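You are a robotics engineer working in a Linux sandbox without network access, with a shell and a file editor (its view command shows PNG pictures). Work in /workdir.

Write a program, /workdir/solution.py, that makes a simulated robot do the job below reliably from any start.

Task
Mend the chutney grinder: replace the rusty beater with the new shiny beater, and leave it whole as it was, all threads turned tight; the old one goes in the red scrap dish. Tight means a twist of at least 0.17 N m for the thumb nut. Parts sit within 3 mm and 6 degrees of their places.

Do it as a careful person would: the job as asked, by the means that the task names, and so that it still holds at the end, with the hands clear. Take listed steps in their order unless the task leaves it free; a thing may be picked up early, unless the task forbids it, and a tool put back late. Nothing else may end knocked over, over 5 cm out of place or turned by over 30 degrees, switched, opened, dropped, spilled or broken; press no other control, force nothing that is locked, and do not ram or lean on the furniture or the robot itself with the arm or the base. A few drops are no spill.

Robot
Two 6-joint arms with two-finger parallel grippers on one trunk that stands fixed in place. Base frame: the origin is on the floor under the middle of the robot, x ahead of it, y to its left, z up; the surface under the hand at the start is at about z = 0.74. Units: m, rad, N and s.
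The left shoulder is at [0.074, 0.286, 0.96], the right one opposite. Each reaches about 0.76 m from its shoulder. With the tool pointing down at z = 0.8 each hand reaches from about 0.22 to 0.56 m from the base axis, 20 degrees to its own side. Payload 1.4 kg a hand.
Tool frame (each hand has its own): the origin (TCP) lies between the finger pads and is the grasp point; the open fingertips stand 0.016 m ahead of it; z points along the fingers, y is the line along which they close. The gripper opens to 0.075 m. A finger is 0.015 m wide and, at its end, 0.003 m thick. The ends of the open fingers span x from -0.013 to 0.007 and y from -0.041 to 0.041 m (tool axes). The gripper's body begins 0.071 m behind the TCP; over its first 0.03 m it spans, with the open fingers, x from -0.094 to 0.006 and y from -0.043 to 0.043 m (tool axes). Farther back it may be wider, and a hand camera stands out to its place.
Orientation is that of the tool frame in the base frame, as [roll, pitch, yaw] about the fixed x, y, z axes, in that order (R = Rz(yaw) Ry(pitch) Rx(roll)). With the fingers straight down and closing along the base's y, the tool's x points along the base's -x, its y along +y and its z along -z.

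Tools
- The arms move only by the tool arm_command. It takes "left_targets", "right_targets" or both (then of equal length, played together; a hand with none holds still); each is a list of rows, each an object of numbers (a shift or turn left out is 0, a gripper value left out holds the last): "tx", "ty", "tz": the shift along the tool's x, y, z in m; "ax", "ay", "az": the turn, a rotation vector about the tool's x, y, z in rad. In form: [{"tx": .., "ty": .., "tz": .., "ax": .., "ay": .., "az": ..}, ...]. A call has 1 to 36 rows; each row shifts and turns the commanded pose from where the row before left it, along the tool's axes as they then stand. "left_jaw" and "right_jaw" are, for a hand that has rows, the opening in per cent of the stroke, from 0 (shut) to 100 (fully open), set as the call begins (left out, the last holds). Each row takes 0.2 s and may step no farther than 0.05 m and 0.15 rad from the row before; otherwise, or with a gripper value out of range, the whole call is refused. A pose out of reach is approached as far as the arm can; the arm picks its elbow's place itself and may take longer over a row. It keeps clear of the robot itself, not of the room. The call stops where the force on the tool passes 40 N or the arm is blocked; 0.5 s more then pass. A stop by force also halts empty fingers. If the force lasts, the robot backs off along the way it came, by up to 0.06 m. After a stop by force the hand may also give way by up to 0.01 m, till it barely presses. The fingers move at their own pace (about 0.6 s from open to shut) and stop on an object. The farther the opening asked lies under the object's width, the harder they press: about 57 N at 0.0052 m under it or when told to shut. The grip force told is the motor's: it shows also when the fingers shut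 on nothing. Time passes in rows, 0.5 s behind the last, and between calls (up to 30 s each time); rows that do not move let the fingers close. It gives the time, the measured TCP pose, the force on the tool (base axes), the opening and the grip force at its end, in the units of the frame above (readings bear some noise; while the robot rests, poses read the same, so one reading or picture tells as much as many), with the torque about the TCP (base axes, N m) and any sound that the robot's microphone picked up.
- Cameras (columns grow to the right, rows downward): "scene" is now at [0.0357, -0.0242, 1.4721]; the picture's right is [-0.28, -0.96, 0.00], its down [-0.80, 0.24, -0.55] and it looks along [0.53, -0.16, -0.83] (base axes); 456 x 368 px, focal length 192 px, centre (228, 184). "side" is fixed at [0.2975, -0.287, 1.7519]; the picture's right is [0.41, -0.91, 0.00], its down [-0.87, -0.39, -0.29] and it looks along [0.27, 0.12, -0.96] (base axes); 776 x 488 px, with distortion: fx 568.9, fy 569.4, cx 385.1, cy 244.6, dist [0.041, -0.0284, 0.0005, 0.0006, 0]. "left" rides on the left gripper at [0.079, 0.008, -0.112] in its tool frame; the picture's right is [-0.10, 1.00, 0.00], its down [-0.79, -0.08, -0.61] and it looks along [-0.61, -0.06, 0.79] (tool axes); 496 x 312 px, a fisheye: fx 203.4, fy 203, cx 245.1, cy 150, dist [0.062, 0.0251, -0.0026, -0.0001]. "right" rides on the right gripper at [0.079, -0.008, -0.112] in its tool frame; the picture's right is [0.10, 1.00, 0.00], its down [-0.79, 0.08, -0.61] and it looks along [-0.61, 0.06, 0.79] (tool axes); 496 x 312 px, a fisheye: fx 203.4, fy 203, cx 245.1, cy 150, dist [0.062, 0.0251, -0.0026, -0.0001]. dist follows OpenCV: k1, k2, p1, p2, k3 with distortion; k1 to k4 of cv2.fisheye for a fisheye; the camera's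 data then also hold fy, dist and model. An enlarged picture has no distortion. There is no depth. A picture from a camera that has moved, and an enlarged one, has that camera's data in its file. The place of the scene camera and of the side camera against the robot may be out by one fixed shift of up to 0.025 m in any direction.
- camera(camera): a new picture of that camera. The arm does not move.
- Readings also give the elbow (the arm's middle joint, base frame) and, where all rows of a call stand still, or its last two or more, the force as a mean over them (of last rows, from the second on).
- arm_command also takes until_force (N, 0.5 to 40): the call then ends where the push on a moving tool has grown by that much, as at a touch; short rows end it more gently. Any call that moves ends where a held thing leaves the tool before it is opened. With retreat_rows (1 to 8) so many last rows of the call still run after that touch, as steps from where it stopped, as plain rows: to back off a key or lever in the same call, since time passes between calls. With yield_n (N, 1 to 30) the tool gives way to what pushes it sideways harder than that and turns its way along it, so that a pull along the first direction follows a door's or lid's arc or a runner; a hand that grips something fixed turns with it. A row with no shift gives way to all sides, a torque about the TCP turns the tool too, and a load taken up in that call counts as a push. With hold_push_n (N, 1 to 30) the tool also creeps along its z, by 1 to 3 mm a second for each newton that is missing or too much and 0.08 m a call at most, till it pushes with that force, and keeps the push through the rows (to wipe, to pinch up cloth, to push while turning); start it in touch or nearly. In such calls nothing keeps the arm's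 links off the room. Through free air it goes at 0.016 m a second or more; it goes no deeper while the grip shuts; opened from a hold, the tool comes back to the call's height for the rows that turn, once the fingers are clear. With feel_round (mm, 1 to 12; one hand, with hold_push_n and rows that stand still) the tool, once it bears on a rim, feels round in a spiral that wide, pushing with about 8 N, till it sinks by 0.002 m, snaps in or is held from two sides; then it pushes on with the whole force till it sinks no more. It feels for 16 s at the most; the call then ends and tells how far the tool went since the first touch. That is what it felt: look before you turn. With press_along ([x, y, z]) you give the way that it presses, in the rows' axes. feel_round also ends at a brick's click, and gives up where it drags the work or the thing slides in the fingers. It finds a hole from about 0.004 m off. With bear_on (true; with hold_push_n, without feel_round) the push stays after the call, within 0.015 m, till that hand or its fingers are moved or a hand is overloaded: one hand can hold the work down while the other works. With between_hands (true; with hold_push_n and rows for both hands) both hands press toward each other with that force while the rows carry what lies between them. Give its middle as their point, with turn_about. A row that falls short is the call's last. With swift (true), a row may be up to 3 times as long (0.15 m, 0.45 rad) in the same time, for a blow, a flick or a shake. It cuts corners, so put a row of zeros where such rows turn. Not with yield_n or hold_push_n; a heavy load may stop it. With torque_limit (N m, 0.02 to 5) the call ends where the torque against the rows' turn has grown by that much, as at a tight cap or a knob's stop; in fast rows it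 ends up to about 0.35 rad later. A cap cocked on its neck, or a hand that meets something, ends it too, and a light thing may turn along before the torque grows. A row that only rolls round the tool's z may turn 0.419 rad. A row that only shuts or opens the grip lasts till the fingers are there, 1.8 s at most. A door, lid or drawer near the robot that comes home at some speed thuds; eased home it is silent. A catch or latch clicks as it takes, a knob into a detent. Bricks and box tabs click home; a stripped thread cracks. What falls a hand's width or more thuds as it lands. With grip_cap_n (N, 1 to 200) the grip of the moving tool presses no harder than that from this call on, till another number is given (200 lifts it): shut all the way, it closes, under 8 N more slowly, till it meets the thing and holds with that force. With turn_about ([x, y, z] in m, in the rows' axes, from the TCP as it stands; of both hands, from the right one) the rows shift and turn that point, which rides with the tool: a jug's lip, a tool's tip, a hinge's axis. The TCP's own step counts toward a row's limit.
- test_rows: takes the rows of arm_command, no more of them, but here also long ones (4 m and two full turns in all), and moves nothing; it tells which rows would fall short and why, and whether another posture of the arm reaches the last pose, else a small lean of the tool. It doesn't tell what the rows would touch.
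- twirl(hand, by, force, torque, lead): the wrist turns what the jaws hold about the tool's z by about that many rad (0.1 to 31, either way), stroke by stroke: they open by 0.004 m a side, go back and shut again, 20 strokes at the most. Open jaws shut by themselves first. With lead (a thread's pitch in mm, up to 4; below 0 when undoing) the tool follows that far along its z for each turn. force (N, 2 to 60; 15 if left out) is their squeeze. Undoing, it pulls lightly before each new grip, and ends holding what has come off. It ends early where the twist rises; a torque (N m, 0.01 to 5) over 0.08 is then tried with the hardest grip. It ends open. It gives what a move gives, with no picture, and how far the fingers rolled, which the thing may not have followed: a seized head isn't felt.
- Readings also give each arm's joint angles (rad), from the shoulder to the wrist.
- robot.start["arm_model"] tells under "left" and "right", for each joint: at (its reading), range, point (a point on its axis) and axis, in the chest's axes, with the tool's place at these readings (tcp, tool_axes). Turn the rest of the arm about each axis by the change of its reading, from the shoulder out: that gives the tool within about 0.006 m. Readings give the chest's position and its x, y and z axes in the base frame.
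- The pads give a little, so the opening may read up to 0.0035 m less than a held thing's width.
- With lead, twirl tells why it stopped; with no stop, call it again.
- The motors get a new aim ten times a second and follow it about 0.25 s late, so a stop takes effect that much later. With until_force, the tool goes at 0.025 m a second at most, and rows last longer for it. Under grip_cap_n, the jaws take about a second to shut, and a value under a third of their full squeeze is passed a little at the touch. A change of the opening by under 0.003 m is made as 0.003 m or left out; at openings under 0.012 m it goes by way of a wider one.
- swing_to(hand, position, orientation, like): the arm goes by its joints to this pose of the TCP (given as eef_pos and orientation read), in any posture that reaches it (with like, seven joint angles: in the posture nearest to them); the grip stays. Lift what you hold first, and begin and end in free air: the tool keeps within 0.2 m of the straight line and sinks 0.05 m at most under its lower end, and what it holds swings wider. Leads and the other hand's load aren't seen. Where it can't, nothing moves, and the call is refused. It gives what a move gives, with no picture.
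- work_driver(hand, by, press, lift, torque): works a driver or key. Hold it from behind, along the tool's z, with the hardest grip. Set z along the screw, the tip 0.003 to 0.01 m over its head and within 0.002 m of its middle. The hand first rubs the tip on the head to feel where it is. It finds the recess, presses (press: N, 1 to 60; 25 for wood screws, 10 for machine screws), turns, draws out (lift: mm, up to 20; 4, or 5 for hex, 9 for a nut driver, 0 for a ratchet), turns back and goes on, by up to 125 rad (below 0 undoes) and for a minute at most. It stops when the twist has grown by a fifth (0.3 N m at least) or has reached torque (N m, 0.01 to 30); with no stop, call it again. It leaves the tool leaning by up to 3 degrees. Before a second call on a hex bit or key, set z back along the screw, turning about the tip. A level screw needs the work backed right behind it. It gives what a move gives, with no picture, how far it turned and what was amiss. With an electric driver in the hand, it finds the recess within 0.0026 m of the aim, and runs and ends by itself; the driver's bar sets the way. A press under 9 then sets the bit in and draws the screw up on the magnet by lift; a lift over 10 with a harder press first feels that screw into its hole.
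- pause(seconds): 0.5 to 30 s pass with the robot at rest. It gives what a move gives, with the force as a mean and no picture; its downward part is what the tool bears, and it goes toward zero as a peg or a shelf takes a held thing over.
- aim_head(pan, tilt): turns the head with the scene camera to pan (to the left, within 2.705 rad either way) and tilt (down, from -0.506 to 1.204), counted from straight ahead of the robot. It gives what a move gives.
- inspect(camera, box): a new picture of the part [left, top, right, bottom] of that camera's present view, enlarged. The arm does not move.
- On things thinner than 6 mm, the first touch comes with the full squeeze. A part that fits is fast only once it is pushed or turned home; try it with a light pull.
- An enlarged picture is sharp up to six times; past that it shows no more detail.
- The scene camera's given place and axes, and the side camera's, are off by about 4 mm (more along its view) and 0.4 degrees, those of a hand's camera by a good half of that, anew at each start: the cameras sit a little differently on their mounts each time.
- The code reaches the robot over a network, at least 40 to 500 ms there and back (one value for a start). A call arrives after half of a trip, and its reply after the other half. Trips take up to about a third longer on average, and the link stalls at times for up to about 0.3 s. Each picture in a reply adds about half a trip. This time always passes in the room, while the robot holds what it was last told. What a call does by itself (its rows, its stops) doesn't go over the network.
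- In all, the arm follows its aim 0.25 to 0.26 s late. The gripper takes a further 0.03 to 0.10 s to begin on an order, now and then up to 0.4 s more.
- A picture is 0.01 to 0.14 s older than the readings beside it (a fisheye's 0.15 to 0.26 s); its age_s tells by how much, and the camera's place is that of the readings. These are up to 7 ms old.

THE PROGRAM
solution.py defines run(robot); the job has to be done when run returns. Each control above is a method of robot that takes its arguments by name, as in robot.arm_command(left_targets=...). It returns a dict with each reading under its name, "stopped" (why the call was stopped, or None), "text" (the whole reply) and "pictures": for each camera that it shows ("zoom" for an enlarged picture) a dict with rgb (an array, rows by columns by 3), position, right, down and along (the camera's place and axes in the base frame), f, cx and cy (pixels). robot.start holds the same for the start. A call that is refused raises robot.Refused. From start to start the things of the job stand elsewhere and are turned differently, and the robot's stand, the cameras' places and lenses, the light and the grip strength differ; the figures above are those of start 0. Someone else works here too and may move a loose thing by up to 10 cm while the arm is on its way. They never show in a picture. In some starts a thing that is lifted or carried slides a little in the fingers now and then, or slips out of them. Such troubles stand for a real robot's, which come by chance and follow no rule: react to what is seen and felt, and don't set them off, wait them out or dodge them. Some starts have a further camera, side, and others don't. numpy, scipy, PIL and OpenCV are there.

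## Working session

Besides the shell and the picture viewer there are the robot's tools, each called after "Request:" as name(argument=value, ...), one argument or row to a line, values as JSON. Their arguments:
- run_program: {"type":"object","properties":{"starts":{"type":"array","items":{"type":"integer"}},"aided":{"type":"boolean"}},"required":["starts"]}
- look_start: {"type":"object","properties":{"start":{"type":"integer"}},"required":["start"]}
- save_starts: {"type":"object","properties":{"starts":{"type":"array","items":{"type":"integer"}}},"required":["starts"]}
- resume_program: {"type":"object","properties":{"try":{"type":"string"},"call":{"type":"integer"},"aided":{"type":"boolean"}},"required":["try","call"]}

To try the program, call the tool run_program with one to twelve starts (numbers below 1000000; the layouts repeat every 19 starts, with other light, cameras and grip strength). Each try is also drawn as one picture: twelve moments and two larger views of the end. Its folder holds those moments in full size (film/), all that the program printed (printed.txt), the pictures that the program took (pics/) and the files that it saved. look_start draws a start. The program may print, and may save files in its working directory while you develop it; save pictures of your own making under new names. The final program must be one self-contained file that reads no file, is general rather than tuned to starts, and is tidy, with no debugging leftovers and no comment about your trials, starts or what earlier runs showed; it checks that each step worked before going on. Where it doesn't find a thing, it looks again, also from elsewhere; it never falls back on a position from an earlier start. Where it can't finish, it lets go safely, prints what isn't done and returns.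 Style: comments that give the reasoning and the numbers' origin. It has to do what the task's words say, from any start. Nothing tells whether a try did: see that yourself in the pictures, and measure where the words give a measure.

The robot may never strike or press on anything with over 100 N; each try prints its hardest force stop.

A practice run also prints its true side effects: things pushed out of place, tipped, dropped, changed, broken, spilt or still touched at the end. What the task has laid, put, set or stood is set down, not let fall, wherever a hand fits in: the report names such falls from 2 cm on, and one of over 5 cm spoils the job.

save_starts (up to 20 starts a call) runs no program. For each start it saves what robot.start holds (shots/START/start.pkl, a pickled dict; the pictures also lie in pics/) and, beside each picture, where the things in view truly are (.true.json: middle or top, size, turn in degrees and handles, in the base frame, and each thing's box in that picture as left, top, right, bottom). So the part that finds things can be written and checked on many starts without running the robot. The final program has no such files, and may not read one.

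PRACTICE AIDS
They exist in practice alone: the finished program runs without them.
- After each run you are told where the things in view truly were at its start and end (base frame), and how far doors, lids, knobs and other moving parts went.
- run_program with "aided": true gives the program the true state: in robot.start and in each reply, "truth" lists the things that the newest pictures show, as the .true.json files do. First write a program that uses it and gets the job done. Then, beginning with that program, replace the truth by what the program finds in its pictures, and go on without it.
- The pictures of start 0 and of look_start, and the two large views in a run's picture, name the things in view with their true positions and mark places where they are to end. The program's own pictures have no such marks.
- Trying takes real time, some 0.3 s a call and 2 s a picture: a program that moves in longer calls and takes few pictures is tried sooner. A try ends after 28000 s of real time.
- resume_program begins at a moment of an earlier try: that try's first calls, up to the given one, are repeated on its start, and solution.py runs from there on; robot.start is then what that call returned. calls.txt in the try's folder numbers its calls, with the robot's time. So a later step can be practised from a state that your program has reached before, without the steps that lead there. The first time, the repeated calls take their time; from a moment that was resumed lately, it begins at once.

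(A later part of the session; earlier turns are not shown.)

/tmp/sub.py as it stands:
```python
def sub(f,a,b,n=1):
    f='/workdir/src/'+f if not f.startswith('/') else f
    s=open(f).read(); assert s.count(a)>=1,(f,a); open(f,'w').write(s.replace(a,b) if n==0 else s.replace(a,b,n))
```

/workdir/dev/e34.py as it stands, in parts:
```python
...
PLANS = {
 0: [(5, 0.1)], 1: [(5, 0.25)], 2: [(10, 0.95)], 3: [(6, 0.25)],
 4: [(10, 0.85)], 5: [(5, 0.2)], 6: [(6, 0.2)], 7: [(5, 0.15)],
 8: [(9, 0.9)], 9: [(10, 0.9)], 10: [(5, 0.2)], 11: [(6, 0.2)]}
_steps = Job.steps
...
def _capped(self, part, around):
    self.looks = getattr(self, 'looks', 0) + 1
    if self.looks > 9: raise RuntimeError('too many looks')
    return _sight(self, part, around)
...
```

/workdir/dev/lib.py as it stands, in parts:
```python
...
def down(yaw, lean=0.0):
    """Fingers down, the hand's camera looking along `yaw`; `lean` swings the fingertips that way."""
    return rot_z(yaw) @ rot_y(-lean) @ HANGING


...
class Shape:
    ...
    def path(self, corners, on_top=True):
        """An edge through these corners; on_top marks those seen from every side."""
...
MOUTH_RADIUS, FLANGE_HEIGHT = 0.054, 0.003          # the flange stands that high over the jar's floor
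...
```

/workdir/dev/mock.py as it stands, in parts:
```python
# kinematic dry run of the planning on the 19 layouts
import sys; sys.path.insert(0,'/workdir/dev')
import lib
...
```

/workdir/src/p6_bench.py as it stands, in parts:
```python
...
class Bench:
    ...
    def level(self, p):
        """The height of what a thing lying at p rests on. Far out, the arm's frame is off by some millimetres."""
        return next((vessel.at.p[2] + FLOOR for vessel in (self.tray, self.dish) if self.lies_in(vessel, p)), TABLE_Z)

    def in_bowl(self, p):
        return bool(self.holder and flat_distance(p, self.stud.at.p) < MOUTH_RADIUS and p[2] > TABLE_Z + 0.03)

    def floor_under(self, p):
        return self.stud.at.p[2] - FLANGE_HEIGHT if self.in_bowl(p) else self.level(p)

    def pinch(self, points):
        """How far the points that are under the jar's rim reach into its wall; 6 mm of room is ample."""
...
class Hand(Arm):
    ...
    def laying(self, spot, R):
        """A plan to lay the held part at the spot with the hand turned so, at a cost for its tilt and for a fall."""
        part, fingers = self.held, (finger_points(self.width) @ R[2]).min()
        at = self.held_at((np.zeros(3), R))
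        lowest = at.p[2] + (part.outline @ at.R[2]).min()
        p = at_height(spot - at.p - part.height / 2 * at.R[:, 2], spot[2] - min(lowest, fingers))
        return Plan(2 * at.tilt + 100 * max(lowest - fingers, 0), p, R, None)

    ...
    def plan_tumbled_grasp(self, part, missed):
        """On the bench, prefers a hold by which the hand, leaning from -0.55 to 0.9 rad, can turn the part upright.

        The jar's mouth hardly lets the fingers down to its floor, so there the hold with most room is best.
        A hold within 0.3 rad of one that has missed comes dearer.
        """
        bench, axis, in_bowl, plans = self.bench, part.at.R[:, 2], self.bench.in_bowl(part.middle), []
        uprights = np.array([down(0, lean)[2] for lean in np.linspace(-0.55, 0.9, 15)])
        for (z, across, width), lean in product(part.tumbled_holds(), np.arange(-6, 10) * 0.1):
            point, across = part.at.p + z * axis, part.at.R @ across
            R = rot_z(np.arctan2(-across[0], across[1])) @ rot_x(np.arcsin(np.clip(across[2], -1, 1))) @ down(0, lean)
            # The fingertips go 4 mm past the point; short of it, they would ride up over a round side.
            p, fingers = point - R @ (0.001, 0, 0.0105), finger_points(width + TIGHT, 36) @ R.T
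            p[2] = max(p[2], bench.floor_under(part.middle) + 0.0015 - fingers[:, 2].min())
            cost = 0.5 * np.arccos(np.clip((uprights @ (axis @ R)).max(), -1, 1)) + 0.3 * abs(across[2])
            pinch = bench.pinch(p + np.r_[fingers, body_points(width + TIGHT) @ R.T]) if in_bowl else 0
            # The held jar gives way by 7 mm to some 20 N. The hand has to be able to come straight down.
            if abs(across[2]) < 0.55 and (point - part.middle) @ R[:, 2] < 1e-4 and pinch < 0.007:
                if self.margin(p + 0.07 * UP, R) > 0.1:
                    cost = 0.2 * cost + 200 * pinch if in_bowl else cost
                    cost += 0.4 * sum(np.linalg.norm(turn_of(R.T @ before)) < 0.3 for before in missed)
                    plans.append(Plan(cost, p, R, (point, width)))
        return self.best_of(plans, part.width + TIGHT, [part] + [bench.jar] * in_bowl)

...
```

```bash
cd /workdir && grep -n "floor_under" src/*.py && cat > /tmp/ed2.py <<'E'
import sys; sys.path.insert(0,'/workdir/dev')
from sub import sub
sub('p6_bench.py','''    def floor_under(self, p):
        return self.stud.at.p[2] - FLANGE_HEIGHT if self.in_bowl(p) else self.level(p)

''','')
sub('p6_bench.py','''        uprights = np.array([down(0, lean)[2] for lean in np.linspace(-0.55, 0.9, 15)])
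''','''        uprights = np.array([down(0, lean)[2] for lean in np.linspace(-0.55, 0.9, 15)])
        lowest = 0.0015 + (bench.stud.at.p[2] if in_bowl else bench.level(part.middle))     # for the fingertips
''')
sub('p6_bench.py','bench.floor_under(part.middle) + 0.0015 - fingers','lowest - fingers')
E
python3 /tmp/ed2.py && dev/b.sh && timeout 500 python3 dev/t12.py 56.5:40 56.3:47 56.6:47 56.8:60 56.9:64 56.11:50 && sed -i 's/self.looks > 9/self.looks > 13/' dev/e34.py && python3 - <<'E'
import re
s=open('/workdir/dev/e34.py').read()
s=s.replace(''' 0: [(5, 0.1)], 1: [(5, 0.25)], 2: [(10, 0.95)], 3: [(6, 0.25)],
 4: [(10, 0.85)], 5: [(5, 0.2)], 6: [(6, 0.2)], 7: [(5, 0.15)],
 8: [(9, 0.9)], 9: [(10, 0.9)], 10: [(5, 0.2)], 11: [(6, 0.2)]}''',''' 0: [(5, 0.15)], 1: [(5, 0.18)], 2: [(10, 0.95)], 3: [(6, 0.25)],
 4: [(10, 0.9)], 5: [(5, 0.2)], 6: [(5, 0.22)], 7: [(5, 0.15)],
 8: [(5, 0.2)], 9: [(5, 0.17)], 10: [(5, 0.2)], 11: [(6, 0.2)]}''')
open('/workdir/dev/e34.py','w').write(s)
E
timeout 300 python3 dev/mock.py 3 2>&1 | tail -3 | cut -c1-400; dev/b.sh dev/e34.py
```

```text
src/p6_bench.py:125:    def floor_under(self, p):
src/p6_bench.py:545:            p[2] = max(p[2], bench.floor_under(part.middle) + 0.0015 - fingers[:, 2].min())
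56.11:50 collar tilt 177 PLAN cost 0.74 yaw 1.89 lean -0.00 side 0.02 w 0.019 room -0.6 margin 0.63 [ 0.4193 -0.1159  0.8063] pinch 2.3 | down tilt 131 lean 0.90 cost 4.70 cpu 1
56.3:47 collar tilt 180 PLAN cost 1.01 yaw 1.67 lean -0.00 side 0.00 w 0.019 room -1.5 margin 0.65 [ 0.4114 -0.1185  0.8059] pinch 3.7 | down tilt 129 lean 0.90 cost 4.54 cpu 1
56.5:40 thumb nut tilt 90 PLAN cost 1.15 yaw 1.57 lean -0.00 side 0.00 w 0.0276 room -0.2 margin 0.51 [ 0.4117 -0.1235  0.8125] pinch 5.0 | down tilt 68 lean -0.45 cost 2.43 cpu 1
56.6:47 collar tilt 1 PLAN cost 1.02 yaw 1.57 lean -0.00 side 0.00 w 0.019 room -2.3 margin 0.59 [ 0.4118 -0.1166  0.8054] pinch 4.8 | down tilt 1 lean -0.00 cost 0.06 cpu 0
56.8:60 collar tilt 1 PLAN cost 0.52 yaw -0.24 lean -0.00 side -0.01 w 0.019 room -0.6 margin 0.65 [ 0.3842 -0.0846  0.8056] pinch 2.4 | down tilt 0 lean -0.00 cost 0.02 cpu 1
56.9:64 thumb nut tilt 179 PLAN cost 0.84 yaw 1.12 lean 0.10 side 0.00 w 0.0228 room -2.0 margin 0.79 [ 0.4026 -0.1115  0.8069] pinch 2.9 | down tilt 135 lean 0.90 cost 4.77 cpu 1
3 |1 G[L0.50 r-0.4 m0.54 c33] P[L0.50 r0.0 m1.06 c19] |2 jar:lf0.25 jar:rf0.25 |3 vis:jar0.55 |4 G[L0.00 r-1.4 m0.42 c39] P[L0.00 r-0.3 m0.74 c13] |5 P[L0.00 r0.0 m0.98 c16] |6 G[L0.30 r-0.2 m1.00 c9] P[L0.30 r0.0 m0.92 c13] |7 G[L0.38 r0.2 m1.16 c4] P[L0.85 r0.0 m0.39 c16 fall9] |8 G[L0.38 r0.0 m1.21 c18] room1.16/4 |9 G[L0.30 r-0.8 m0.96 c13] room1.01/9 |10 G[L0.00 r0.2 m0.98 c13] room0.30/7 |11
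```

Request:
run_program(
  starts=[0,1,2,3,4,5,6,7,8,9,10,11],
  aided=true,
)

```text
start 0: the program ran to its end; ended at 660 s after 319 calls; force stops 0; side effects: chutney jar is still touched; picture: runs/057_start0/film.png
truly, at the start (base frame, m): chutney jar middle [0.44, -0.092, 0.795], turned -46.0 degrees; shiny beater middle [0.64, -0.272, 0.749], turned -55.0 degrees; sealing collar middle [0.423, -0.076, 0.813], turned -46.0 degrees; thumb nut middle [0.423, -0.076, 0.827], turned -46.0 degrees; chutney jar lid middle [0.435, -0.088, 0.864], turned -46.0 degrees; rusty beater middle [0.423, -0.076, 0.799], turned -46.0 degrees; scrap dish top [0.666, -0.438, 0.744], turned 180.0 degrees; filter lid middle [0.373, 0.162, 0.753], turned -90.0 degrees; brass tray middle [0.448, -0.433, 0.748], turned -90.0 degrees; filter pot middle [0.473, 0.157, 0.775], turned -90.0 degrees; pressing disc middle [0.378, 0.262, 0.769], turned -90.0 degrees; pierced cup middle [0.473, 0.262, 0.773], turned -90.0 degrees
truly, at the end (base frame, m): chutney jar middle [0.401, -0.068, 0.796], turned 132.0 degrees; shiny beater middle [0.491, -0.375, 0.753], turned -101.0 degrees; thumb nut middle [0.366, -0.365, 0.753], turned 178.0 degrees; chutney jar lid middle [0.432, -0.478, 0.764], turned -171.0 degrees; rusty beater middle [0.666, -0.437, 0.753], turned 78.0 degrees; scrap dish top [0.666, -0.438, 0.744], turned 180.0 degrees; red scrap dish middle [0.666, -0.438, 0.751], turned 180.0 degrees; filter lid middle [0.373, 0.162, 0.753], turned -90.0 degrees; filter pot middle [0.473, 0.157, 0.775], turned -90.0 degrees; brass tray middle [0.448, -0.433, 0.748], turned -90.0 degrees; pressing disc middle [0.378, 0.262, 0.769], turned -90.0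 degrees; pierced cup middle [0.473, 0.262, 0.773], turned -90.0 degrees; leaflet middle [0.833, -0.182, 0.889], turned -93.0 degrees; napkin middle [0.682, 0.213, 0.758], its own corners [[0.601, 0.254, 0.741], [0.656, 0.16, 0.741], [0.808, 0.176, 0.741], [0.658, 0.264, 0.747]], 20% lying open
truly, parts that move: red gift box right inner wall turns from 90 (shut) to 0 (open) degrees: 0 at the start, 0 to 0 on the way, 0 at the end; red gift box right front ear turns from 90 (shut) to 0 (open) degrees: -0 at the start, -0 to -0 on the way, -0 at the end; red gift box right wall top turns from 90 (shut) to 0 (open) degrees: 0 at the start, 0 to 0 on the way, 0 at the end; red gift box right outer wall turns from 90 (shut) to 0 (open) degrees: -0 at the start, -0 to -0 on the way, -0 at the end; red gift box right back ear turns from 90 (shut) to 0 (open) degrees: 0 at the start, 0 to 0 on the way, 0 at the end; red gift box front wall turns from 90 (shut) to 0 (open) degrees: 0 at the start, 0 to 0 on the way, 0 at the end
done

start 1: the program ran to its end; ended at 619 s after 302 calls; force stops 0; side effects: chutney jar is still touched; picture: runs/057_start1/film.png
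truly, at the start (base frame, m): chutney jar middle [0.365, -0.115, 0.795], turned -127.0 degrees; shiny beater middle [0.643, -0.143, 0.749], turned 112.0 degrees; sealing collar middle [0.379, -0.097, 0.813], turned -127.0 degrees; thumb nut middle [0.379, -0.097, 0.827], turned -127.0 degrees; chutney jar lid middle [0.369, -0.11, 0.864], turned -127.0 degrees; rusty beater middle [0.379, -0.097, 0.799], turned -127.0 degrees; scrap dish top [0.798, -0.351, 0.744], turned -158.0 degrees; filter lid middle [0.373, 0.212, 0.753], turned -90.0 degrees; brass tray middle [0.448, -0.383, 0.748], turned -90.0 degrees; filter pot middle [0.473, 0.207, 0.775], turned -90.0 degrees; pressing disc middle [0.378, 0.312, 0.769], turned -90.0 degrees; pierced cup middle [0.473, 0.312, 0.773], turned -90.0 degrees
truly, at the end (base frame, m): chutney jar middle [0.399, -0.076, 0.795], turned 135.0 degrees; shiny beater middle [0.487, -0.326, 0.753], turned 86.0 degrees; thumb nut middle [0.363, -0.317, 0.753], turned 167.0 degrees; chutney jar lid middle [0.433, -0.426, 0.764], turned 179.0 degrees; rusty beater middle [0.795, -0.349, 0.753], turned 89.0 degrees; scrap dish top [0.798, -0.351, 0.744], turned -158.0 degrees; red scrap dish middle [0.798, -0.351, 0.751], turned -158.0 degrees; filter lid middle [0.373, 0.212, 0.753], turned -90.0 degrees; filter pot middle [0.473, 0.207, 0.775], turned -90.0 degrees; leaflet middle [0.811, -0.04, 0.889], turned -91.0 degrees; brass tray middle [0.448, -0.383, 0.748], turned -90.0 degrees; pressing disc middle [0.378, 0.312, 0.769], turned -90.0 degrees; pierced cup middle [0.473, 0.312, 0.773], turned -90.0 degrees; napkin middle [0.682, 0.263, 0.758], its own corners [[0.601, 0.304, 0.741], [0.656, 0.21, 0.741], [0.808, 0.226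, 0.741], [0.658, 0.314, 0.747]], 20% lying open
truly, parts that move: red gift box right inner wall turns from 90 (shut) to 0 (open) degrees: 0 at the start, 0 to 0 on the way, 0 at the end; red gift box right wall top turns from 90 (shut) to 0 (open) degrees: 0 at the start, 0 to 0 on the way, 0 at the end; red gift box right front ear turns from 90 (shut) to 0 (open) degrees: -0 at the start, -0 to -0 on the way, -0 at the end; red gift box right outer wall turns from 90 (shut) to 0 (open) degrees: -0 at the start, -0 to -0 on the way, -0 at the end
done

start 2: the program ran to its end; ended at 1188 s after 648 calls; force stops 0; side effects: chutney jar is still touched; picture: runs/057_start2/film.png
truly, at the start (base frame, m): chutney jar middle [0.485, 0.068, 0.795], turned -97.0 degrees; shiny beater middle [0.628, 0.016, 0.749], turned -153.0 degrees; thumb nut middle [0.488, 0.091, 0.827], turned -97.0 degrees; chutney jar lid middle [0.486, 0.074, 0.864], turned -97.0 degrees; rusty beater middle [0.488, 0.091, 0.799], turned -97.0 degrees; scrap dish top [0.772, -0.342, 0.744], turned -100.0 degrees; filter lid middle [0.423, 0.262, 0.753], turned -90.0 degrees; filter pot middle [0.523, 0.257, 0.775], turned -90.0 degrees; pressing disc middle [0.428, 0.362, 0.769], turned -90.0 degrees; pierced cup middle [0.523, 0.362, 0.773], turned -90.0 degrees; brass tray middle [0.498, -0.333, 0.748], turned -90.0 degrees
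truly, at the end (base frame, m): chutney jar middle [0.448, -0.07, 0.796], turned 136.0 degrees; shiny beater middle [0.464, -0.087, 0.799], turned -44.0 degrees; sealing collar middle [0.464, -0.087, 0.813], turned 128.0 degrees; thumb nut middle [0.464, -0.086, 0.827], turned -106.0 degrees; chutney jar lid middle [0.467, -0.353, 0.764], turned 155.0 degrees; rusty beater middle [0.777, -0.341, 0.753], turned 92.0 degrees; scrap dish top [0.772, -0.343, 0.744], turned -100.0 degrees; filter lid middle [0.423, 0.262, 0.753], turned -90.0 degrees; brass tray middle [0.496, -0.333, 0.748], turned -89.0 degrees; filter pot middle [0.523, 0.257, 0.775], turned -90.0 degrees; pressing disc middle [0.428, 0.362, 0.769], turned -90.0 degrees; pierced cup middle [0.523, 0.362, 0.773], turned -90.0 degrees; leaflet middle [0.858, 0.025, 0.889], turned -100.0 degrees; red scrap dish middle [0.772, -0.343, 0.751], turned -100.0 degrees
truly, parts that move: red gift box right inner wall turns from 90 (shut) to 0 (open) degrees: 0 at the start, 0 to 0 on the way, 0 at the end; red gift box right wall top turns from 90 (shut) to 0 (open) degrees: 0 at the start, 0 to 0 on the way, 0 at the end; red gift box right outer wall turns from 90 (shut) to 0 (open) degrees: -0 at the start, -0 to -0 on the way, -0 at the end; red gift box right front ear turns from 90 (shut) to 0 (open) degrees: -0 at the start, -0 to -0 on the way, -0 at the end
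done

start 3: the program ran to its end; ended at 694 s after 345 calls; force stops 0; side effects: chutney jar is still touched; picture: runs/057_start3/film.png
truly, at the start (base frame, m): chutney jar middle [0.502, 0.072, 0.795], turned -72.0 degrees; shiny beater middle [0.59, -0.095, 0.749], turned -92.0 degrees; thumb nut middle [0.495, 0.094, 0.827], turned -72.0 degrees; chutney jar lid middle [0.5, 0.078, 0.864], turned -72.0 degrees; rusty beater middle [0.495, 0.094, 0.799], turned -72.0 degrees; scrap dish top [0.733, -0.332, 0.744], turned 17.0 degrees; pressing disc middle [0.378, 0.362, 0.769], turned -90.0 degrees; pierced cup middle [0.473, 0.362, 0.773], turned -90.0 degrees; red gift box right front ear middle [0.354, 0.655, 0.741], turned to -0.0 degrees (shut 90.0, open 0.0); red gift box right inner wall middle [0.443, 0.568, 0.741], turned to 0.0 degrees (shut 90.0, open 0.0); brass tray middle [0.448, -0.333, 0.748], turned -90.0 degrees; filter lid middle [0.373, 0.262, 0.753], turned -90.0 degrees; red gift box right wall top middle [0.443, 0.605, 0.741], turned to 0.0 degrees (shut 90.0, open 0.0); red gift box right outer wall middle [0.443, 0.642, 0.741], turned to -0.0 degrees (shut 90.0, open 0.0); filter pot middle [0.473, 0.257, 0.775], turned -90.0 degrees; red gift box front wall middle [0.353, 0.765, 0.741], turned to 0.0 degrees (shut 90.0, open 0.0)
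truly, at the end (base frame, m): chutney jar middle [0.4, -0.069, 0.796], turned 134.0 degrees; shiny beater middle [0.492, -0.277, 0.753], turned -88.0 degrees; sealing collar middle [0.41, -0.264, 0.749], turned 48.0 degrees; thumb nut middle [0.367, -0.265, 0.753], turned 173.0 degrees; chutney jar lid middle [0.419, -0.353, 0.764], turned 153.0 degrees; rusty beater middle [0.737, -0.331, 0.753], turned 87.0 degrees; scrap dish top [0.733, -0.332, 0.744], turned 17.0 degrees; red scrap dish middle [0.733, -0.332, 0.751], turned 17.0 degrees; brass tray middle [0.448, -0.333, 0.748], turned -90.0 degrees; filter lid middle [0.373, 0.262, 0.753], turned -90.0 degrees; filter pot middle [0.473, 0.257, 0.775], turned -90.0 degrees; leaflet middle [0.82, 0.023, 0.889], turned -95.0 degrees; pressing disc middle [0.378, 0.362, 0.769], turned -90.0 degrees; pierced cup middle [0.473, 0.362, 0.773], turned -90.0 degrees
truly, parts that move: red gift box right front ear turns from 90 (shut) to 0 (open) degrees: -0 at the start, -0 to -0 on the way, -0 at the end; red gift box right inner wall turns from 90 (shut) to 0 (open) degrees: 0 at the start, 0 to 0 on the way, 0 at the end; red gift box right wall top turns from 90 (shut) to 0 (open) degrees: 0 at the start, 0 to 0 on the way, 0 at the end; red gift box right outer wall turns from 90 (shut) to 0 (open) degrees: -0 at the start, -0 to -0 on the way, -0 at the end; red gift box front wall turns from 90 (shut) to 0 (open) degrees: 0 at the start, 0 to 0 on the way, 0 at the end
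done

start 4: the program ran to its end; ended at 1048 s after 542 calls; force stops 0; side effects: chutney jar is still touched; picture: runs/057_start4/film.png
truly, at the start (base frame, m): chutney jar middle [0.486, 0.043, 0.795], turned -110.0 degrees; shiny beater middle [0.602, -0.151, 0.749], turned 86.0 degrees; thumb nut middle [0.494, 0.064, 0.827], turned -110.0 degrees; chutney jar lid middle [0.488, 0.048, 0.864], turned -110.0 degrees; rusty beater middle [0.494, 0.064, 0.799], turned -110.0 degrees; scrap dish top [0.714, -0.282, 0.744], turned 40.0 degrees; pressing disc middle [0.328, 0.362, 0.769], turned -90.0 degrees; pierced cup middle [0.423, 0.362, 0.773], turned -90.0 degrees; red gift box right inner wall middle [0.393, 0.568, 0.741], turned to 0.0 degrees (shut 90.0, open 0.0); filter lid middle [0.323, 0.262, 0.753], turned -90.0 degrees; red gift box right wall top middle [0.393, 0.605, 0.741], turned to 0.0 degrees (shut 90.0, open 0.0); red gift box right front ear middle [0.304, 0.655, 0.741], turned to -0.0 degrees (shut 90.0, open 0.0); brass tray middle [0.398, -0.333, 0.748], turned -90.0 degrees; filter pot middle [0.423, 0.257, 0.775], turned -90.0 degrees; red gift box right outer wall middle [0.393, 0.642, 0.741], turned to -0.0 degrees (shut 90.0, open 0.0); red gift box right back ear middle [0.482, 0.655, 0.741], turned to 0.0 degrees (shut 90.0, open 0.0)
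truly, at the end (base frame, m): chutney jar middle [0.394, -0.073, 0.795], turned 133.0 degrees; shiny beater middle [0.409, -0.09, 0.799], turned 133.0 degrees; sealing collar middle [0.409, -0.09, 0.813], turned 169.0 degrees; thumb nut middle [0.41, -0.09, 0.827], turned 1.0 degrees; chutney jar lid middle [0.381, -0.373, 0.764], turned 167.0 degrees; rusty beater middle [0.713, -0.281, 0.753], turned 92.0 degrees; scrap dish top [0.714, -0.282, 0.744], turned 40.0 degrees; brass tray middle [0.398, -0.333, 0.748], turned -90.0 degrees; filter lid middle [0.323, 0.262, 0.753], turned -90.0 degrees; filter pot middle [0.423, 0.257, 0.775], turned -90.0 degrees; leaflet middle [0.776, 0.035, 0.889], turned -91.0 degrees; pressing disc middle [0.328, 0.362, 0.769], turned -90.0 degrees; red scrap dish middle [0.714, -0.282, 0.751], turned 40.0 degrees; pierced cup middle [0.423, 0.362, 0.773], turned -90.0 degrees; napkin middle [0.632, 0.313, 0.758], its own corners [[0.551, 0.354, 0.741], [0.606, 0.26, 0.741], [0.758, 0.276, 0.741], [0.608, 0.364, 0.747]], 20% lying open
truly, parts that move: red gift box right inner wall turns from 90 (shut) to 0 (open) degrees: 0 at the start, 0 to 0 on the way, 0 at the end; red gift box right wall top turns from 90 (shut) to 0 (open) degrees: 0 at the start, 0 to 0 on the way, 0 at the end; red gift box right front ear turns from 90 (shut) to 0 (open) degrees: -0 at the start, -0 to -0 on the way, -0 at the end; red gift box right outer wall turns from 90 (shut) to 0 (open) degrees: -0 at the start, -0 to -0 on the way, -0 at the end; red gift box right back ear turns from 90 (shut) to 0 (open) degrees: 0 at the start, 0 to 0 on the way, 0 at the end
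done

start 5: the program ran to its end; ended at 765 s after 392 calls; force stops 0; side effects: chutney jar is still touched; picture: runs/057_start5/film.png
truly, at the start (base frame, m): chutney jar middle [0.395, -0.019, 0.795], turned -72.0 degrees; shiny beater middle [0.578, -0.137, 0.749], turned -78.0 degrees; sealing collar middle [0.388, 0.003, 0.813], turned -72.0 degrees; thumb nut middle [0.388, 0.003, 0.827], turned -72.0 degrees; chutney jar lid middle [0.393, -0.013, 0.864], turned -72.0 degrees; rusty beater middle [0.388, 0.003, 0.799], turned -72.0 degrees; scrap dish top [0.612, -0.295, 0.744], turned -92.0 degrees; brass tray middle [0.398, -0.333, 0.748], turned -90.0 degrees; filter lid middle [0.323, 0.262, 0.753], turned -90.0 degrees; filter pot middle [0.423, 0.257, 0.775], turned -90.0 degrees; pressing disc middle [0.328, 0.362, 0.769], turned -90.0 degrees; pierced cup middle [0.423, 0.362, 0.773], turned -90.0 degrees; red scrap dish middle [0.612, -0.295, 0.751], turned -92.0 degrees
truly, at the end (base frame, m): chutney jar middle [0.4, -0.06, 0.795], turned 134.0 degrees; shiny beater middle [0.44, -0.276, 0.753], turned -88.0 degrees; sealing collar middle [0.358, -0.266, 0.749], turned 142.0 degrees; thumb nut middle [0.316, -0.265, 0.753], turned -10.0 degrees; chutney jar lid middle [0.382, -0.371, 0.764], turned 165.0 degrees; rusty beater middle [0.611, -0.294, 0.753], turned 89.0 degrees; scrap dish top [0.612, -0.295, 0.744], turned -92.0 degrees; red scrap dish middle [0.612, -0.295, 0.751], turned -92.0 degrees; brass tray middle [0.398, -0.333, 0.748], turned -90.0 degrees; filter lid middle [0.323, 0.262, 0.753], turned -90.0 degrees; filter pot middle [0.423, 0.257, 0.775], turned -90.0 degrees; leaflet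 middle [0.757, 0.009, 0.889], turned -80.0 degrees; pressing disc middle [0.328, 0.362, 0.769], turned -90.0 degrees; pierced cup middle [0.423, 0.362, 0.773], turned -90.0 degrees; napkin middle [0.632, 0.313, 0.758], its own corners [[0.551, 0.354, 0.741], [0.606, 0.26, 0.741], [0.758, 0.276, 0.741], [0.608, 0.364, 0.747]], 20% lying open
truly, parts that move: red gift box right inner wall turns from 90 (shut) to 0 (open) degrees: 0 at the start, 0 to 0 on the way, 0 at the end; red gift box right wall top turns from 90 (shut) to 0 (open) degrees: 0 at the start, 0 to 0 on the way, 0 at the end; red gift box right front ear turns from 90 (shut) to 0 (open) degrees: -0 at the start, -0 to -0 on the way, -0 at the end; red gift box right outer wall turns from 90 (shut) to 0 (open) degrees: -0 at the start, -0 to -0 on the way, -0 at the end
done

start 6: the program ran to its end; ended at 610 s after 329 calls; force stops 0; side effects: chutney jar is still touched; picture: runs/057_start6/film.png
truly, at the start (base frame, m): chutney jar middle [0.409, -0.047, 0.795], turned -72.0 degrees; shiny beater middle [0.629, -0.151, 0.749], turned -149.0 degrees; thumb nut middle [0.402, -0.025, 0.827], turned -72.0 degrees; chutney jar lid middle [0.407, -0.041, 0.864], turned -72.0 degrees; rusty beater middle [0.402, -0.025, 0.799], turned -72.0 degrees; scrap dish top [0.712, -0.321, 0.744], turned 12.0 degrees; pressing disc middle [0.378, 0.362, 0.769], turned -90.0 degrees; pierced cup middle [0.473, 0.362, 0.773], turned -90.0 degrees; filter lid middle [0.373, 0.262, 0.753], turned -90.0 degrees; red gift box right inner wall middle [0.443, 0.568, 0.741], turned to 0.0 degrees (shut 90.0, open 0.0); filter pot middle [0.473, 0.257, 0.775], turned -90.0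 degrees; red gift box right wall top middle [0.443, 0.605, 0.741], turned to 0.0 degrees (shut 90.0, open 0.0); red gift box right front ear middle [0.354, 0.655, 0.741], turned to -0.0 degrees (shut 90.0, open 0.0); brass tray middle [0.448, -0.333, 0.748], turned -90.0 degrees; red gift box right outer wall middle [0.443, 0.642, 0.741], turned to -0.0 degrees (shut 90.0, open 0.0); red gift box right back ear middle [0.532, 0.655, 0.741], turned to 0.0 degrees (shut 90.0, open 0.0)
truly, at the end (base frame, m): chutney jar middle [0.403, -0.067, 0.795], turned 135.0 degrees; shiny beater middle [0.488, -0.275, 0.753], turned -161.0 degrees; sealing collar middle [0.409, -0.265, 0.749], turned 148.0 degrees; thumb nut middle [0.365, -0.265, 0.753], turned -147.0 degrees; chutney jar lid middle [0.432, -0.372, 0.764], turned 168.0 degrees; rusty beater middle [0.711, -0.317, 0.753], turned 88.0 degrees; scrap dish top [0.712, -0.321, 0.744], turned 12.0 degrees; red scrap dish middle [0.712, -0.321, 0.751], turned 12.0 degrees; brass tray middle [0.448, -0.333, 0.748], turned -90.0 degrees; filter lid middle [0.373, 0.262, 0.753], turned -90.0 degrees; filter pot middle [0.473, 0.257, 0.775], turned -90.0 degrees; leaflet middle [0.817, 0.013, 0.889], turned -82.0 degrees; pressing disc middle [0.378, 0.362, 0.769], turned -90.0 degrees; pierced cup middle [0.473, 0.362, 0.773], turned -90.0 degrees
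truly, parts that move: red gift box right inner wall turns from 90 (shut) to 0 (open) degrees: 0 at the start, 0 to 0 on the way, 0 at the end; red gift box right wall top turns from 90 (shut) to 0 (open) degrees: 0 at the start, 0 to 0 on the way, 0 at the end; red gift box right front ear turns from 90 (shut) to 0 (open) degrees: -0 at the start, -0 to -0 on the way, -0 at the end; red gift box right outer wall turns from 90 (shut) to 0 (open) degrees: -0 at the start, -0 to -0 on the way, -0 at the end; red gift box right back ear turns from 90 (shut) to 0 (open) degrees: 0 at the start, 0 to 0 on the way, 0 at the end
done

start 7: the program ran to its end; ended at 744 s after 341 calls; force stops 0; side effects: chutney jar is still touched; picture: runs/057_start7/film.png
truly, at the start (base frame, m): chutney jar middle [0.436, 0.049, 0.795], turned -81.0 degrees; shiny beater middle [0.624, -0.203, 0.749], turned 135.0 degrees; sealing collar middle [0.433, 0.072, 0.813], turned -81.0 degrees; thumb nut middle [0.433, 0.072, 0.827], turned -81.0 degrees; chutney jar lid middle [0.435, 0.055, 0.864], turned -81.0 degrees; rusty beater middle [0.433, 0.072, 0.799], turned -81.0 degrees; scrap dish top [0.683, -0.388, 0.744], turned -86.0 degrees; pressing disc middle [0.328, 0.362, 0.769], turned -90.0 degrees; pierced cup middle [0.423, 0.362, 0.773], turned -90.0 degrees; red gift box right inner wall middle [0.393, 0.568, 0.741], turned to 0.0 degrees (shut 90.0, open 0.0); filter lid middle [0.323, 0.262, 0.753], turned -90.0 degrees; red gift box right wall top middle [0.393, 0.605, 0.741], turned to 0.0 degrees (shut 90.0, open 0.0); red gift box right front ear middle [0.304, 0.655, 0.741], turned to -0.0 degrees (shut 90.0, open 0.0); filter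 pot middle [0.423, 0.257, 0.775], turned -90.0 degrees; brass tray middle [0.398, -0.333, 0.748], turned -90.0 degrees; red gift box right outer wall middle [0.393, 0.642, 0.741], turned to -0.0 degrees (shut 90.0, open 0.0)
truly, at the end (base frame, m): chutney jar middle [0.402, -0.077, 0.795], turned 134.0 degrees; shiny beater middle [0.438, -0.274, 0.753], turned 95.0 degrees; thumb nut middle [0.313, -0.266, 0.753], turned 139.0 degrees; chutney jar lid middle [0.368, -0.353, 0.764], turned 153.0 degrees; rusty beater middle [0.684, -0.385, 0.753], turned 82.0 degrees; scrap dish top [0.683, -0.388, 0.744], turned -86.0 degrees; red scrap dish middle [0.683, -0.388, 0.751], turned -86.0 degrees; filter lid middle [0.323, 0.262, 0.753], turned -90.0 degrees; filter pot middle [0.423, 0.257, 0.775], turned -90.0 degrees; brass tray middle [0.398, -0.333, 0.748], turned -90.0 degrees; pressing disc middle [0.328, 0.362, 0.769], turned -90.0 degrees; pierced cup middle [0.423, 0.362, 0.773], turned -90.0 degrees; leaflet middle [0.789, 0.035, 0.889], turned -92.0 degrees; napkin middle [0.632, 0.313, 0.758], its own corners [[0.551, 0.354, 0.741], [0.606, 0.26, 0.741], [0.758, 0.276, 0.741], [0.608, 0.364, 0.747]], 20% lying open
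truly, parts that move: red gift box right inner wall turns from 90 (shut) to 0 (open) degrees: 0 at the start, 0 to 0 on the way, 0 at the end; red gift box right wall top turns from 90 (shut) to 0 (open) degrees: 0 at the start, 0 to 0 on the way, 0 at the end; red gift box right front ear turns from 90 (shut) to 0 (open) degrees: -0 at the start, -0 to -0 on the way, -0 at the end; red gift box right outer wall turns from 90 (shut) to 0 (open) degrees: -0 at the start, -0 to -0 on the way, -0 at the end
done

start 8: the program ran to its end; ended at 1131 s after 374 calls; force stops 0; side effects: none; picture: runs/057_start8/film.png
truly, at the start (base frame, m): chutney jar middle [0.377, -0.038, 0.795], turned -83.0 degrees; shiny beater middle [0.583, -0.154, 0.749], turned -32.0 degrees; sealing collar middle [0.374, -0.015, 0.813], turned -83.0 degrees; thumb nut middle [0.374, -0.015, 0.827], turned -83.0 degrees; chutney jar lid middle [0.376, -0.032, 0.864], turned -83.0 degrees; rusty beater middle [0.374, -0.015, 0.799], turned -83.0 degrees; scrap dish top [0.643, -0.34, 0.744], turned 139.0 degrees; brass tray middle [0.398, -0.333, 0.748], turned -90.0 degrees; filter lid middle [0.323, 0.262, 0.753], turned -90.0 degrees; filter pot middle [0.423, 0.257, 0.775], turned -90.0 degrees; pressing disc middle [0.328, 0.362, 0.769], turned -90.0 degrees; pierced cup middle [0.423, 0.362, 0.773], turned -90.0 degrees; red scrap dish middle [0.643, -0.34, 0.751], turned 139.0 degrees
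truly, at the end (base frame, m): chutney jar middle [0.398, -0.076, 0.795], turned 135.0 degrees; shiny beater middle [0.438, -0.275, 0.753], turned -85.0 degrees; sealing collar middle [0.416, -0.092, 0.813], turned 122.0 degrees; thumb nut middle [0.404, -0.123, 0.798], turned 150.0 degrees; chutney jar lid middle [0.367, -0.353, 0.764], turned 152.0 degrees; rusty beater middle [0.415, -0.092, 0.799], turned 122.0 degrees; scrap dish top [0.643, -0.34, 0.744], turned 139.0 degrees; pressing disc middle [0.328, 0.362, 0.769], turned -90.0 degrees; filter lid middle [0.323, 0.262, 0.753], turned -90.0 degrees; filter pot middle [0.423, 0.257, 0.775], turned -90.0 degrees; pierced cup middle [0.423, 0.362, 0.773], turned -90.0 degrees; brass tray middle [0.398, -0.333, 0.748], turned -90.0 degrees; red gift box right inner wall middle [0.393, 0.568, 0.741], turned to 0.0 degrees (shut 90.0, open 0.0); red gift box right wall top middle [0.393, 0.605, 0.741], turned to 0.0 degrees (shut 90.0, open 0.0); red gift box right front ear middle [0.304, 0.655, 0.741], turned to -0.0 degrees (shut 90.0, open 0.0); napkin middle [0.632, 0.313, 0.758], its own corners [[0.551, 0.354, 0.741], [0.606, 0.26, 0.741], [0.758, 0.276, 0.741], [0.608, 0.364, 0.747]], 20% lying open
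truly, parts that move: red gift box right inner wall turns from 90 (shut) to 0 (open) degrees: 0 at the start, 0 to 0 on the way, 0 at the end; red gift box right wall top turns from 90 (shut) to 0 (open) degrees: 0 at the start, 0 to 0 on the way, 0 at the end; red gift box right front ear turns from 90 (shut) to 0 (open) degrees: -0 at the start, -0 to -0 on the way, -0 at the end
failed at take off the thumb nut umbled(part, around) for around in places[:2] + places):
               ~~~~~~~~~~~~~~~~~~^^^^^^^^^^^^^^
  File "solution.py", line 2455, in _capped
    if self.looks > 13: raise RuntimeError('too many looks')
                        ^^^^^^^^^^^^^^^^^^^^^^^^^^^^^^^^^^^^
RuntimeError: too many looks

start 9: the program ran to its end; ended at 903 s after 420 calls; force stops 0; side effects: chutney jar is still touched; picture: runs/057_start9/film.png
truly, at the start (base frame, m): chutney jar middle [0.411, -0.027, 0.795], turned -22.0 degrees; shiny beater middle [0.643, -0.168, 0.749], turned 109.0 degrees; thumb nut middle [0.39, -0.018, 0.827], turned -22.0 degrees; chutney jar lid middle [0.406, -0.025, 0.864], turned -22.0 degrees; rusty beater middle [0.39, -0.018, 0.799], turned -22.0 degrees; scrap dish top [0.746, -0.33, 0.744], turned -19.0 degrees; pressing disc middle [0.378, 0.362, 0.769], turned -90.0 degrees; pierced cup middle [0.473, 0.362, 0.773], turned -90.0 degrees; filter lid middle [0.373, 0.262, 0.753], turned -90.0 degrees; red gift box right inner wall middle [0.443, 0.568, 0.741], turned to 0.0 degrees (shut 90.0, open 0.0); filter pot middle [0.473, 0.257, 0.775], turned -90.0 degrees; red gift box right front ear middle [0.354, 0.655, 0.741], turned to -0.0 degrees (shut 90.0, open 0.0); red gift box right wall top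 middle [0.443, 0.605, 0.741], turned to 0.0 degrees (shut 90.0, open 0.0); brass tray middle [0.448, -0.333, 0.748], turned -90.0 degrees; red gift box right outer wall middle [0.443, 0.642, 0.741], turned to -0.0 degrees (shut 90.0, open 0.0); red gift box right back ear middle [0.532, 0.655, 0.741], turned to 0.0 degrees (shut 90.0, open 0.0)
truly, at the end (base frame, m): chutney jar middle [0.401, -0.08, 0.795], turned 135.0 degrees; shiny beater middle [0.488, -0.274, 0.753], turned 95.0 degrees; sealing collar middle [0.409, -0.264, 0.749], turned 118.0 degrees; thumb nut middle [0.367, -0.265, 0.753], turned -164.0 degrees; chutney jar lid middle [0.432, -0.377, 0.764], turned -173.0 degrees; rusty beater middle [0.745, -0.327, 0.753], turned 88.0 degrees; scrap dish top [0.746, -0.33, 0.744], turned -19.0 degrees; red scrap dish middle [0.746, -0.33, 0.751], turned -19.0 degrees; filter lid middle [0.373, 0.262, 0.753], turned -90.0 degrees; brass tray middle [0.448, -0.333, 0.748], turned -90.0 degrees; filter pot middle [0.473, 0.257, 0.775], turned -90.0 degrees; leaflet middle [0.795, 0.025, 0.889], turned -97.0 degrees; pressing disc middle [0.378, 0.362, 0.769], turned -90.0 degrees; pierced cup middle [0.473, 0.362, 0.773], turned -90.0 degrees
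truly, parts that move: red gift box right inner wall turns from 90 (shut) to 0 (open) degrees: 0 at the start, 0 to 0 on the way, 0 at the end; red gift box right front ear turns from 90 (shut) to 0 (open) degrees: -0 at the start, -0 to -0 on the way, -0 at the end; red gift box right wall top turns from 90 (shut) to 0 (open) degrees: 0 at the start, 0 to 0 on the way, 0 at the end; red gift box right outer wall turns from 90 (shut) to 0 (open) degrees: -0 at the start, -0 to -0 on the way, -0 at the end; red gift box right back ear turns from 90 (shut) to 0 (open) degrees: 0 at the start, 0 to 0 on the way, 0 at the end
done

start 10: the program ran to its end; ended at 663 s after 341 calls; force stops 0; side effects: chutney jar is still touched; picture: runs/057_start10/film.png
truly, at the start (base frame, m): chutney jar middle [0.413, 0.067, 0.795], turned -123.0 degrees; shiny beater middle [0.646, -0.256, 0.749], turned -96.0 degrees; sealing collar middle [0.425, 0.086, 0.813], turned -123.0 degrees; thumb nut middle [0.425, 0.086, 0.827], turned -123.0 degrees; chutney jar lid middle [0.416, 0.072, 0.864], turned -123.0 degrees; rusty beater middle [0.425, 0.086, 0.799], turned -123.0 degrees; scrap dish top [0.684, -0.372, 0.744], turned -79.0 degrees; filter lid middle [0.323, 0.262, 0.753], turned -90.0 degrees; filter pot middle [0.423, 0.257, 0.775], turned -90.0 degrees; brass tray middle [0.398, -0.333, 0.748], turned -90.0 degrees; pressing disc middle [0.328, 0.362, 0.769], turned -90.0 degrees; pierced cup middle [0.423, 0.362, 0.773], turned -90.0 degrees; napkin middle [0.632, 0.313, 0.758], its own corners [[0.551, 0.354, 0.741], [0.606, 0.26, 0.741], [0.758, 0.276, 0.741], [0.608, 0.364, 0.747]], 20% lying open
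truly, at the end (base frame, m): chutney jar middle [0.397, -0.072, 0.795], turned 136.0 degrees; shiny beater middle [0.437, -0.275, 0.753], turned -86.0 degrees; sealing collar middle [0.357, -0.266, 0.749], turned 133.0 degrees; thumb nut middle [0.314, -0.267, 0.753], turned -153.0 degrees; chutney jar lid middle [0.382, -0.373, 0.764], turned 168.0 degrees; rusty beater middle [0.686, -0.37, 0.753], turned 81.0 degrees; scrap dish top [0.684, -0.372, 0.744], turned -79.0 degrees; red scrap dish middle [0.684, -0.372, 0.751], turned -79.0 degrees; filter lid middle [0.323, 0.262, 0.753], turned -90.0 degrees; filter pot middle [0.423, 0.257, 0.775], turned -90.0 degrees; brass tray middle [0.398, -0.333, 0.748], turned -90.0 degrees; pressing disc middle [0.328, 0.362, 0.769], turned -90.0 degrees; pierced cup middle [0.423, 0.362, 0.773], turned -90.0 degrees; leaflet middle [0.735, 0.024, 0.889], turned -75.0 degrees; napkin middle [0.632, 0.313, 0.758], its own corners [[0.551, 0.354, 0.741], [0.606, 0.26, 0.741], [0.758, 0.276, 0.741], [0.608, 0.364, 0.747]], 20% lying open
truly, parts that move: red gift box right inner wall turns from 90 (shut) to 0 (open) degrees: 0 at the start, 0 to 0 on the way, 0 at the end; red gift box right wall top turns from 90 (shut) to 0 (open) degrees: 0 at the start, 0 to 0 on the way, 0 at the end; red gift box right front ear turns from 90 (shut) to 0 (open) degrees: -0 at the start, -0 to -0 on the way, -0 at the end
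done

start 11: the program ran to its end; ended at 617 s after 334 calls; force stops 0; side effects: chutney jar is still touched; picture: runs/057_start11/film.png
truly, at the start (base frame, m): chutney jar middle [0.506, 0.057, 0.795], turned -54.0 degrees; shiny beater middle [0.732, -0.286, 0.749], turned 52.0 degrees; thumb nut middle [0.492, 0.076, 0.827], turned -54.0 degrees; chutney jar lid middle [0.502, 0.062, 0.864], turned -54.0 degrees; rusty beater middle [0.492, 0.076, 0.799], turned -54.0 degrees; scrap dish top [0.6, -0.393, 0.744], turned -96.0 degrees; filter lid middle [0.323, 0.262, 0.753], turned -90.0 degrees; filter pot middle [0.423, 0.257, 0.775], turned -90.0 degrees; brass tray middle [0.398, -0.333, 0.748], turned -90.0 degrees; pressing disc middle [0.328, 0.362, 0.769], turned -90.0 degrees; pierced cup middle [0.423, 0.362, 0.773], turned -90.0 degrees; leaflet middle [0.714, 0.01, 0.889], turned -89.0 degrees
truly, at the end (base frame, m): chutney jar middle [0.396, -0.073, 0.796], turned 135.0 degrees; shiny beater middle [0.442, -0.276, 0.753], turned 54.0 degrees; sealing collar middle [0.357, -0.268, 0.749], turned -139.0 degrees; thumb nut middle [0.313, -0.267, 0.753], turned 176.0 degrees; chutney jar lid middle [0.38, -0.373, 0.764], turned 167.0 degrees; rusty beater middle [0.601, -0.393, 0.753], turned 85.0 degrees; scrap dish top [0.6, -0.393, 0.744], turned -96.0 degrees; red scrap dish middle [0.6, -0.393, 0.751], turned -96.0 degrees; brass tray middle [0.398, -0.333, 0.748], turned -90.0 degrees; filter lid middle [0.323, 0.262, 0.753], turned -90.0 degrees; filter pot middle [0.423, 0.257, 0.775], turned -90.0 degrees; leaflet middle [0.714, 0.01, 0.889], turned -89.0 degrees; pressing disc middle [0.328,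 0.362, 0.769], turned -90.0 degrees; pierced cup middle [0.423, 0.362, 0.773], turned -90.0 degrees; napkin middle [0.632, 0.313, 0.758], its own corners [[0.551, 0.354, 0.741], [0.606, 0.26, 0.741], [0.758, 0.276, 0.741], [0.608, 0.364, 0.747]], 20% lying open
truly, parts that move: red gift box right inner wall turns from 90 (shut) to 0 (open) degrees: 0 at the start, 0 to 0 on the way, 0 at the end; red gift box right wall top turns from 90 (shut) to 0 (open) degrees: 0 at the start, 0 to 0 on the way, 0 at the end; red gift box right front ear turns from 90 (shut) to 0 (open) degrees: -0 at the start, -0 to -0 on the way, -0 at the end
done
```

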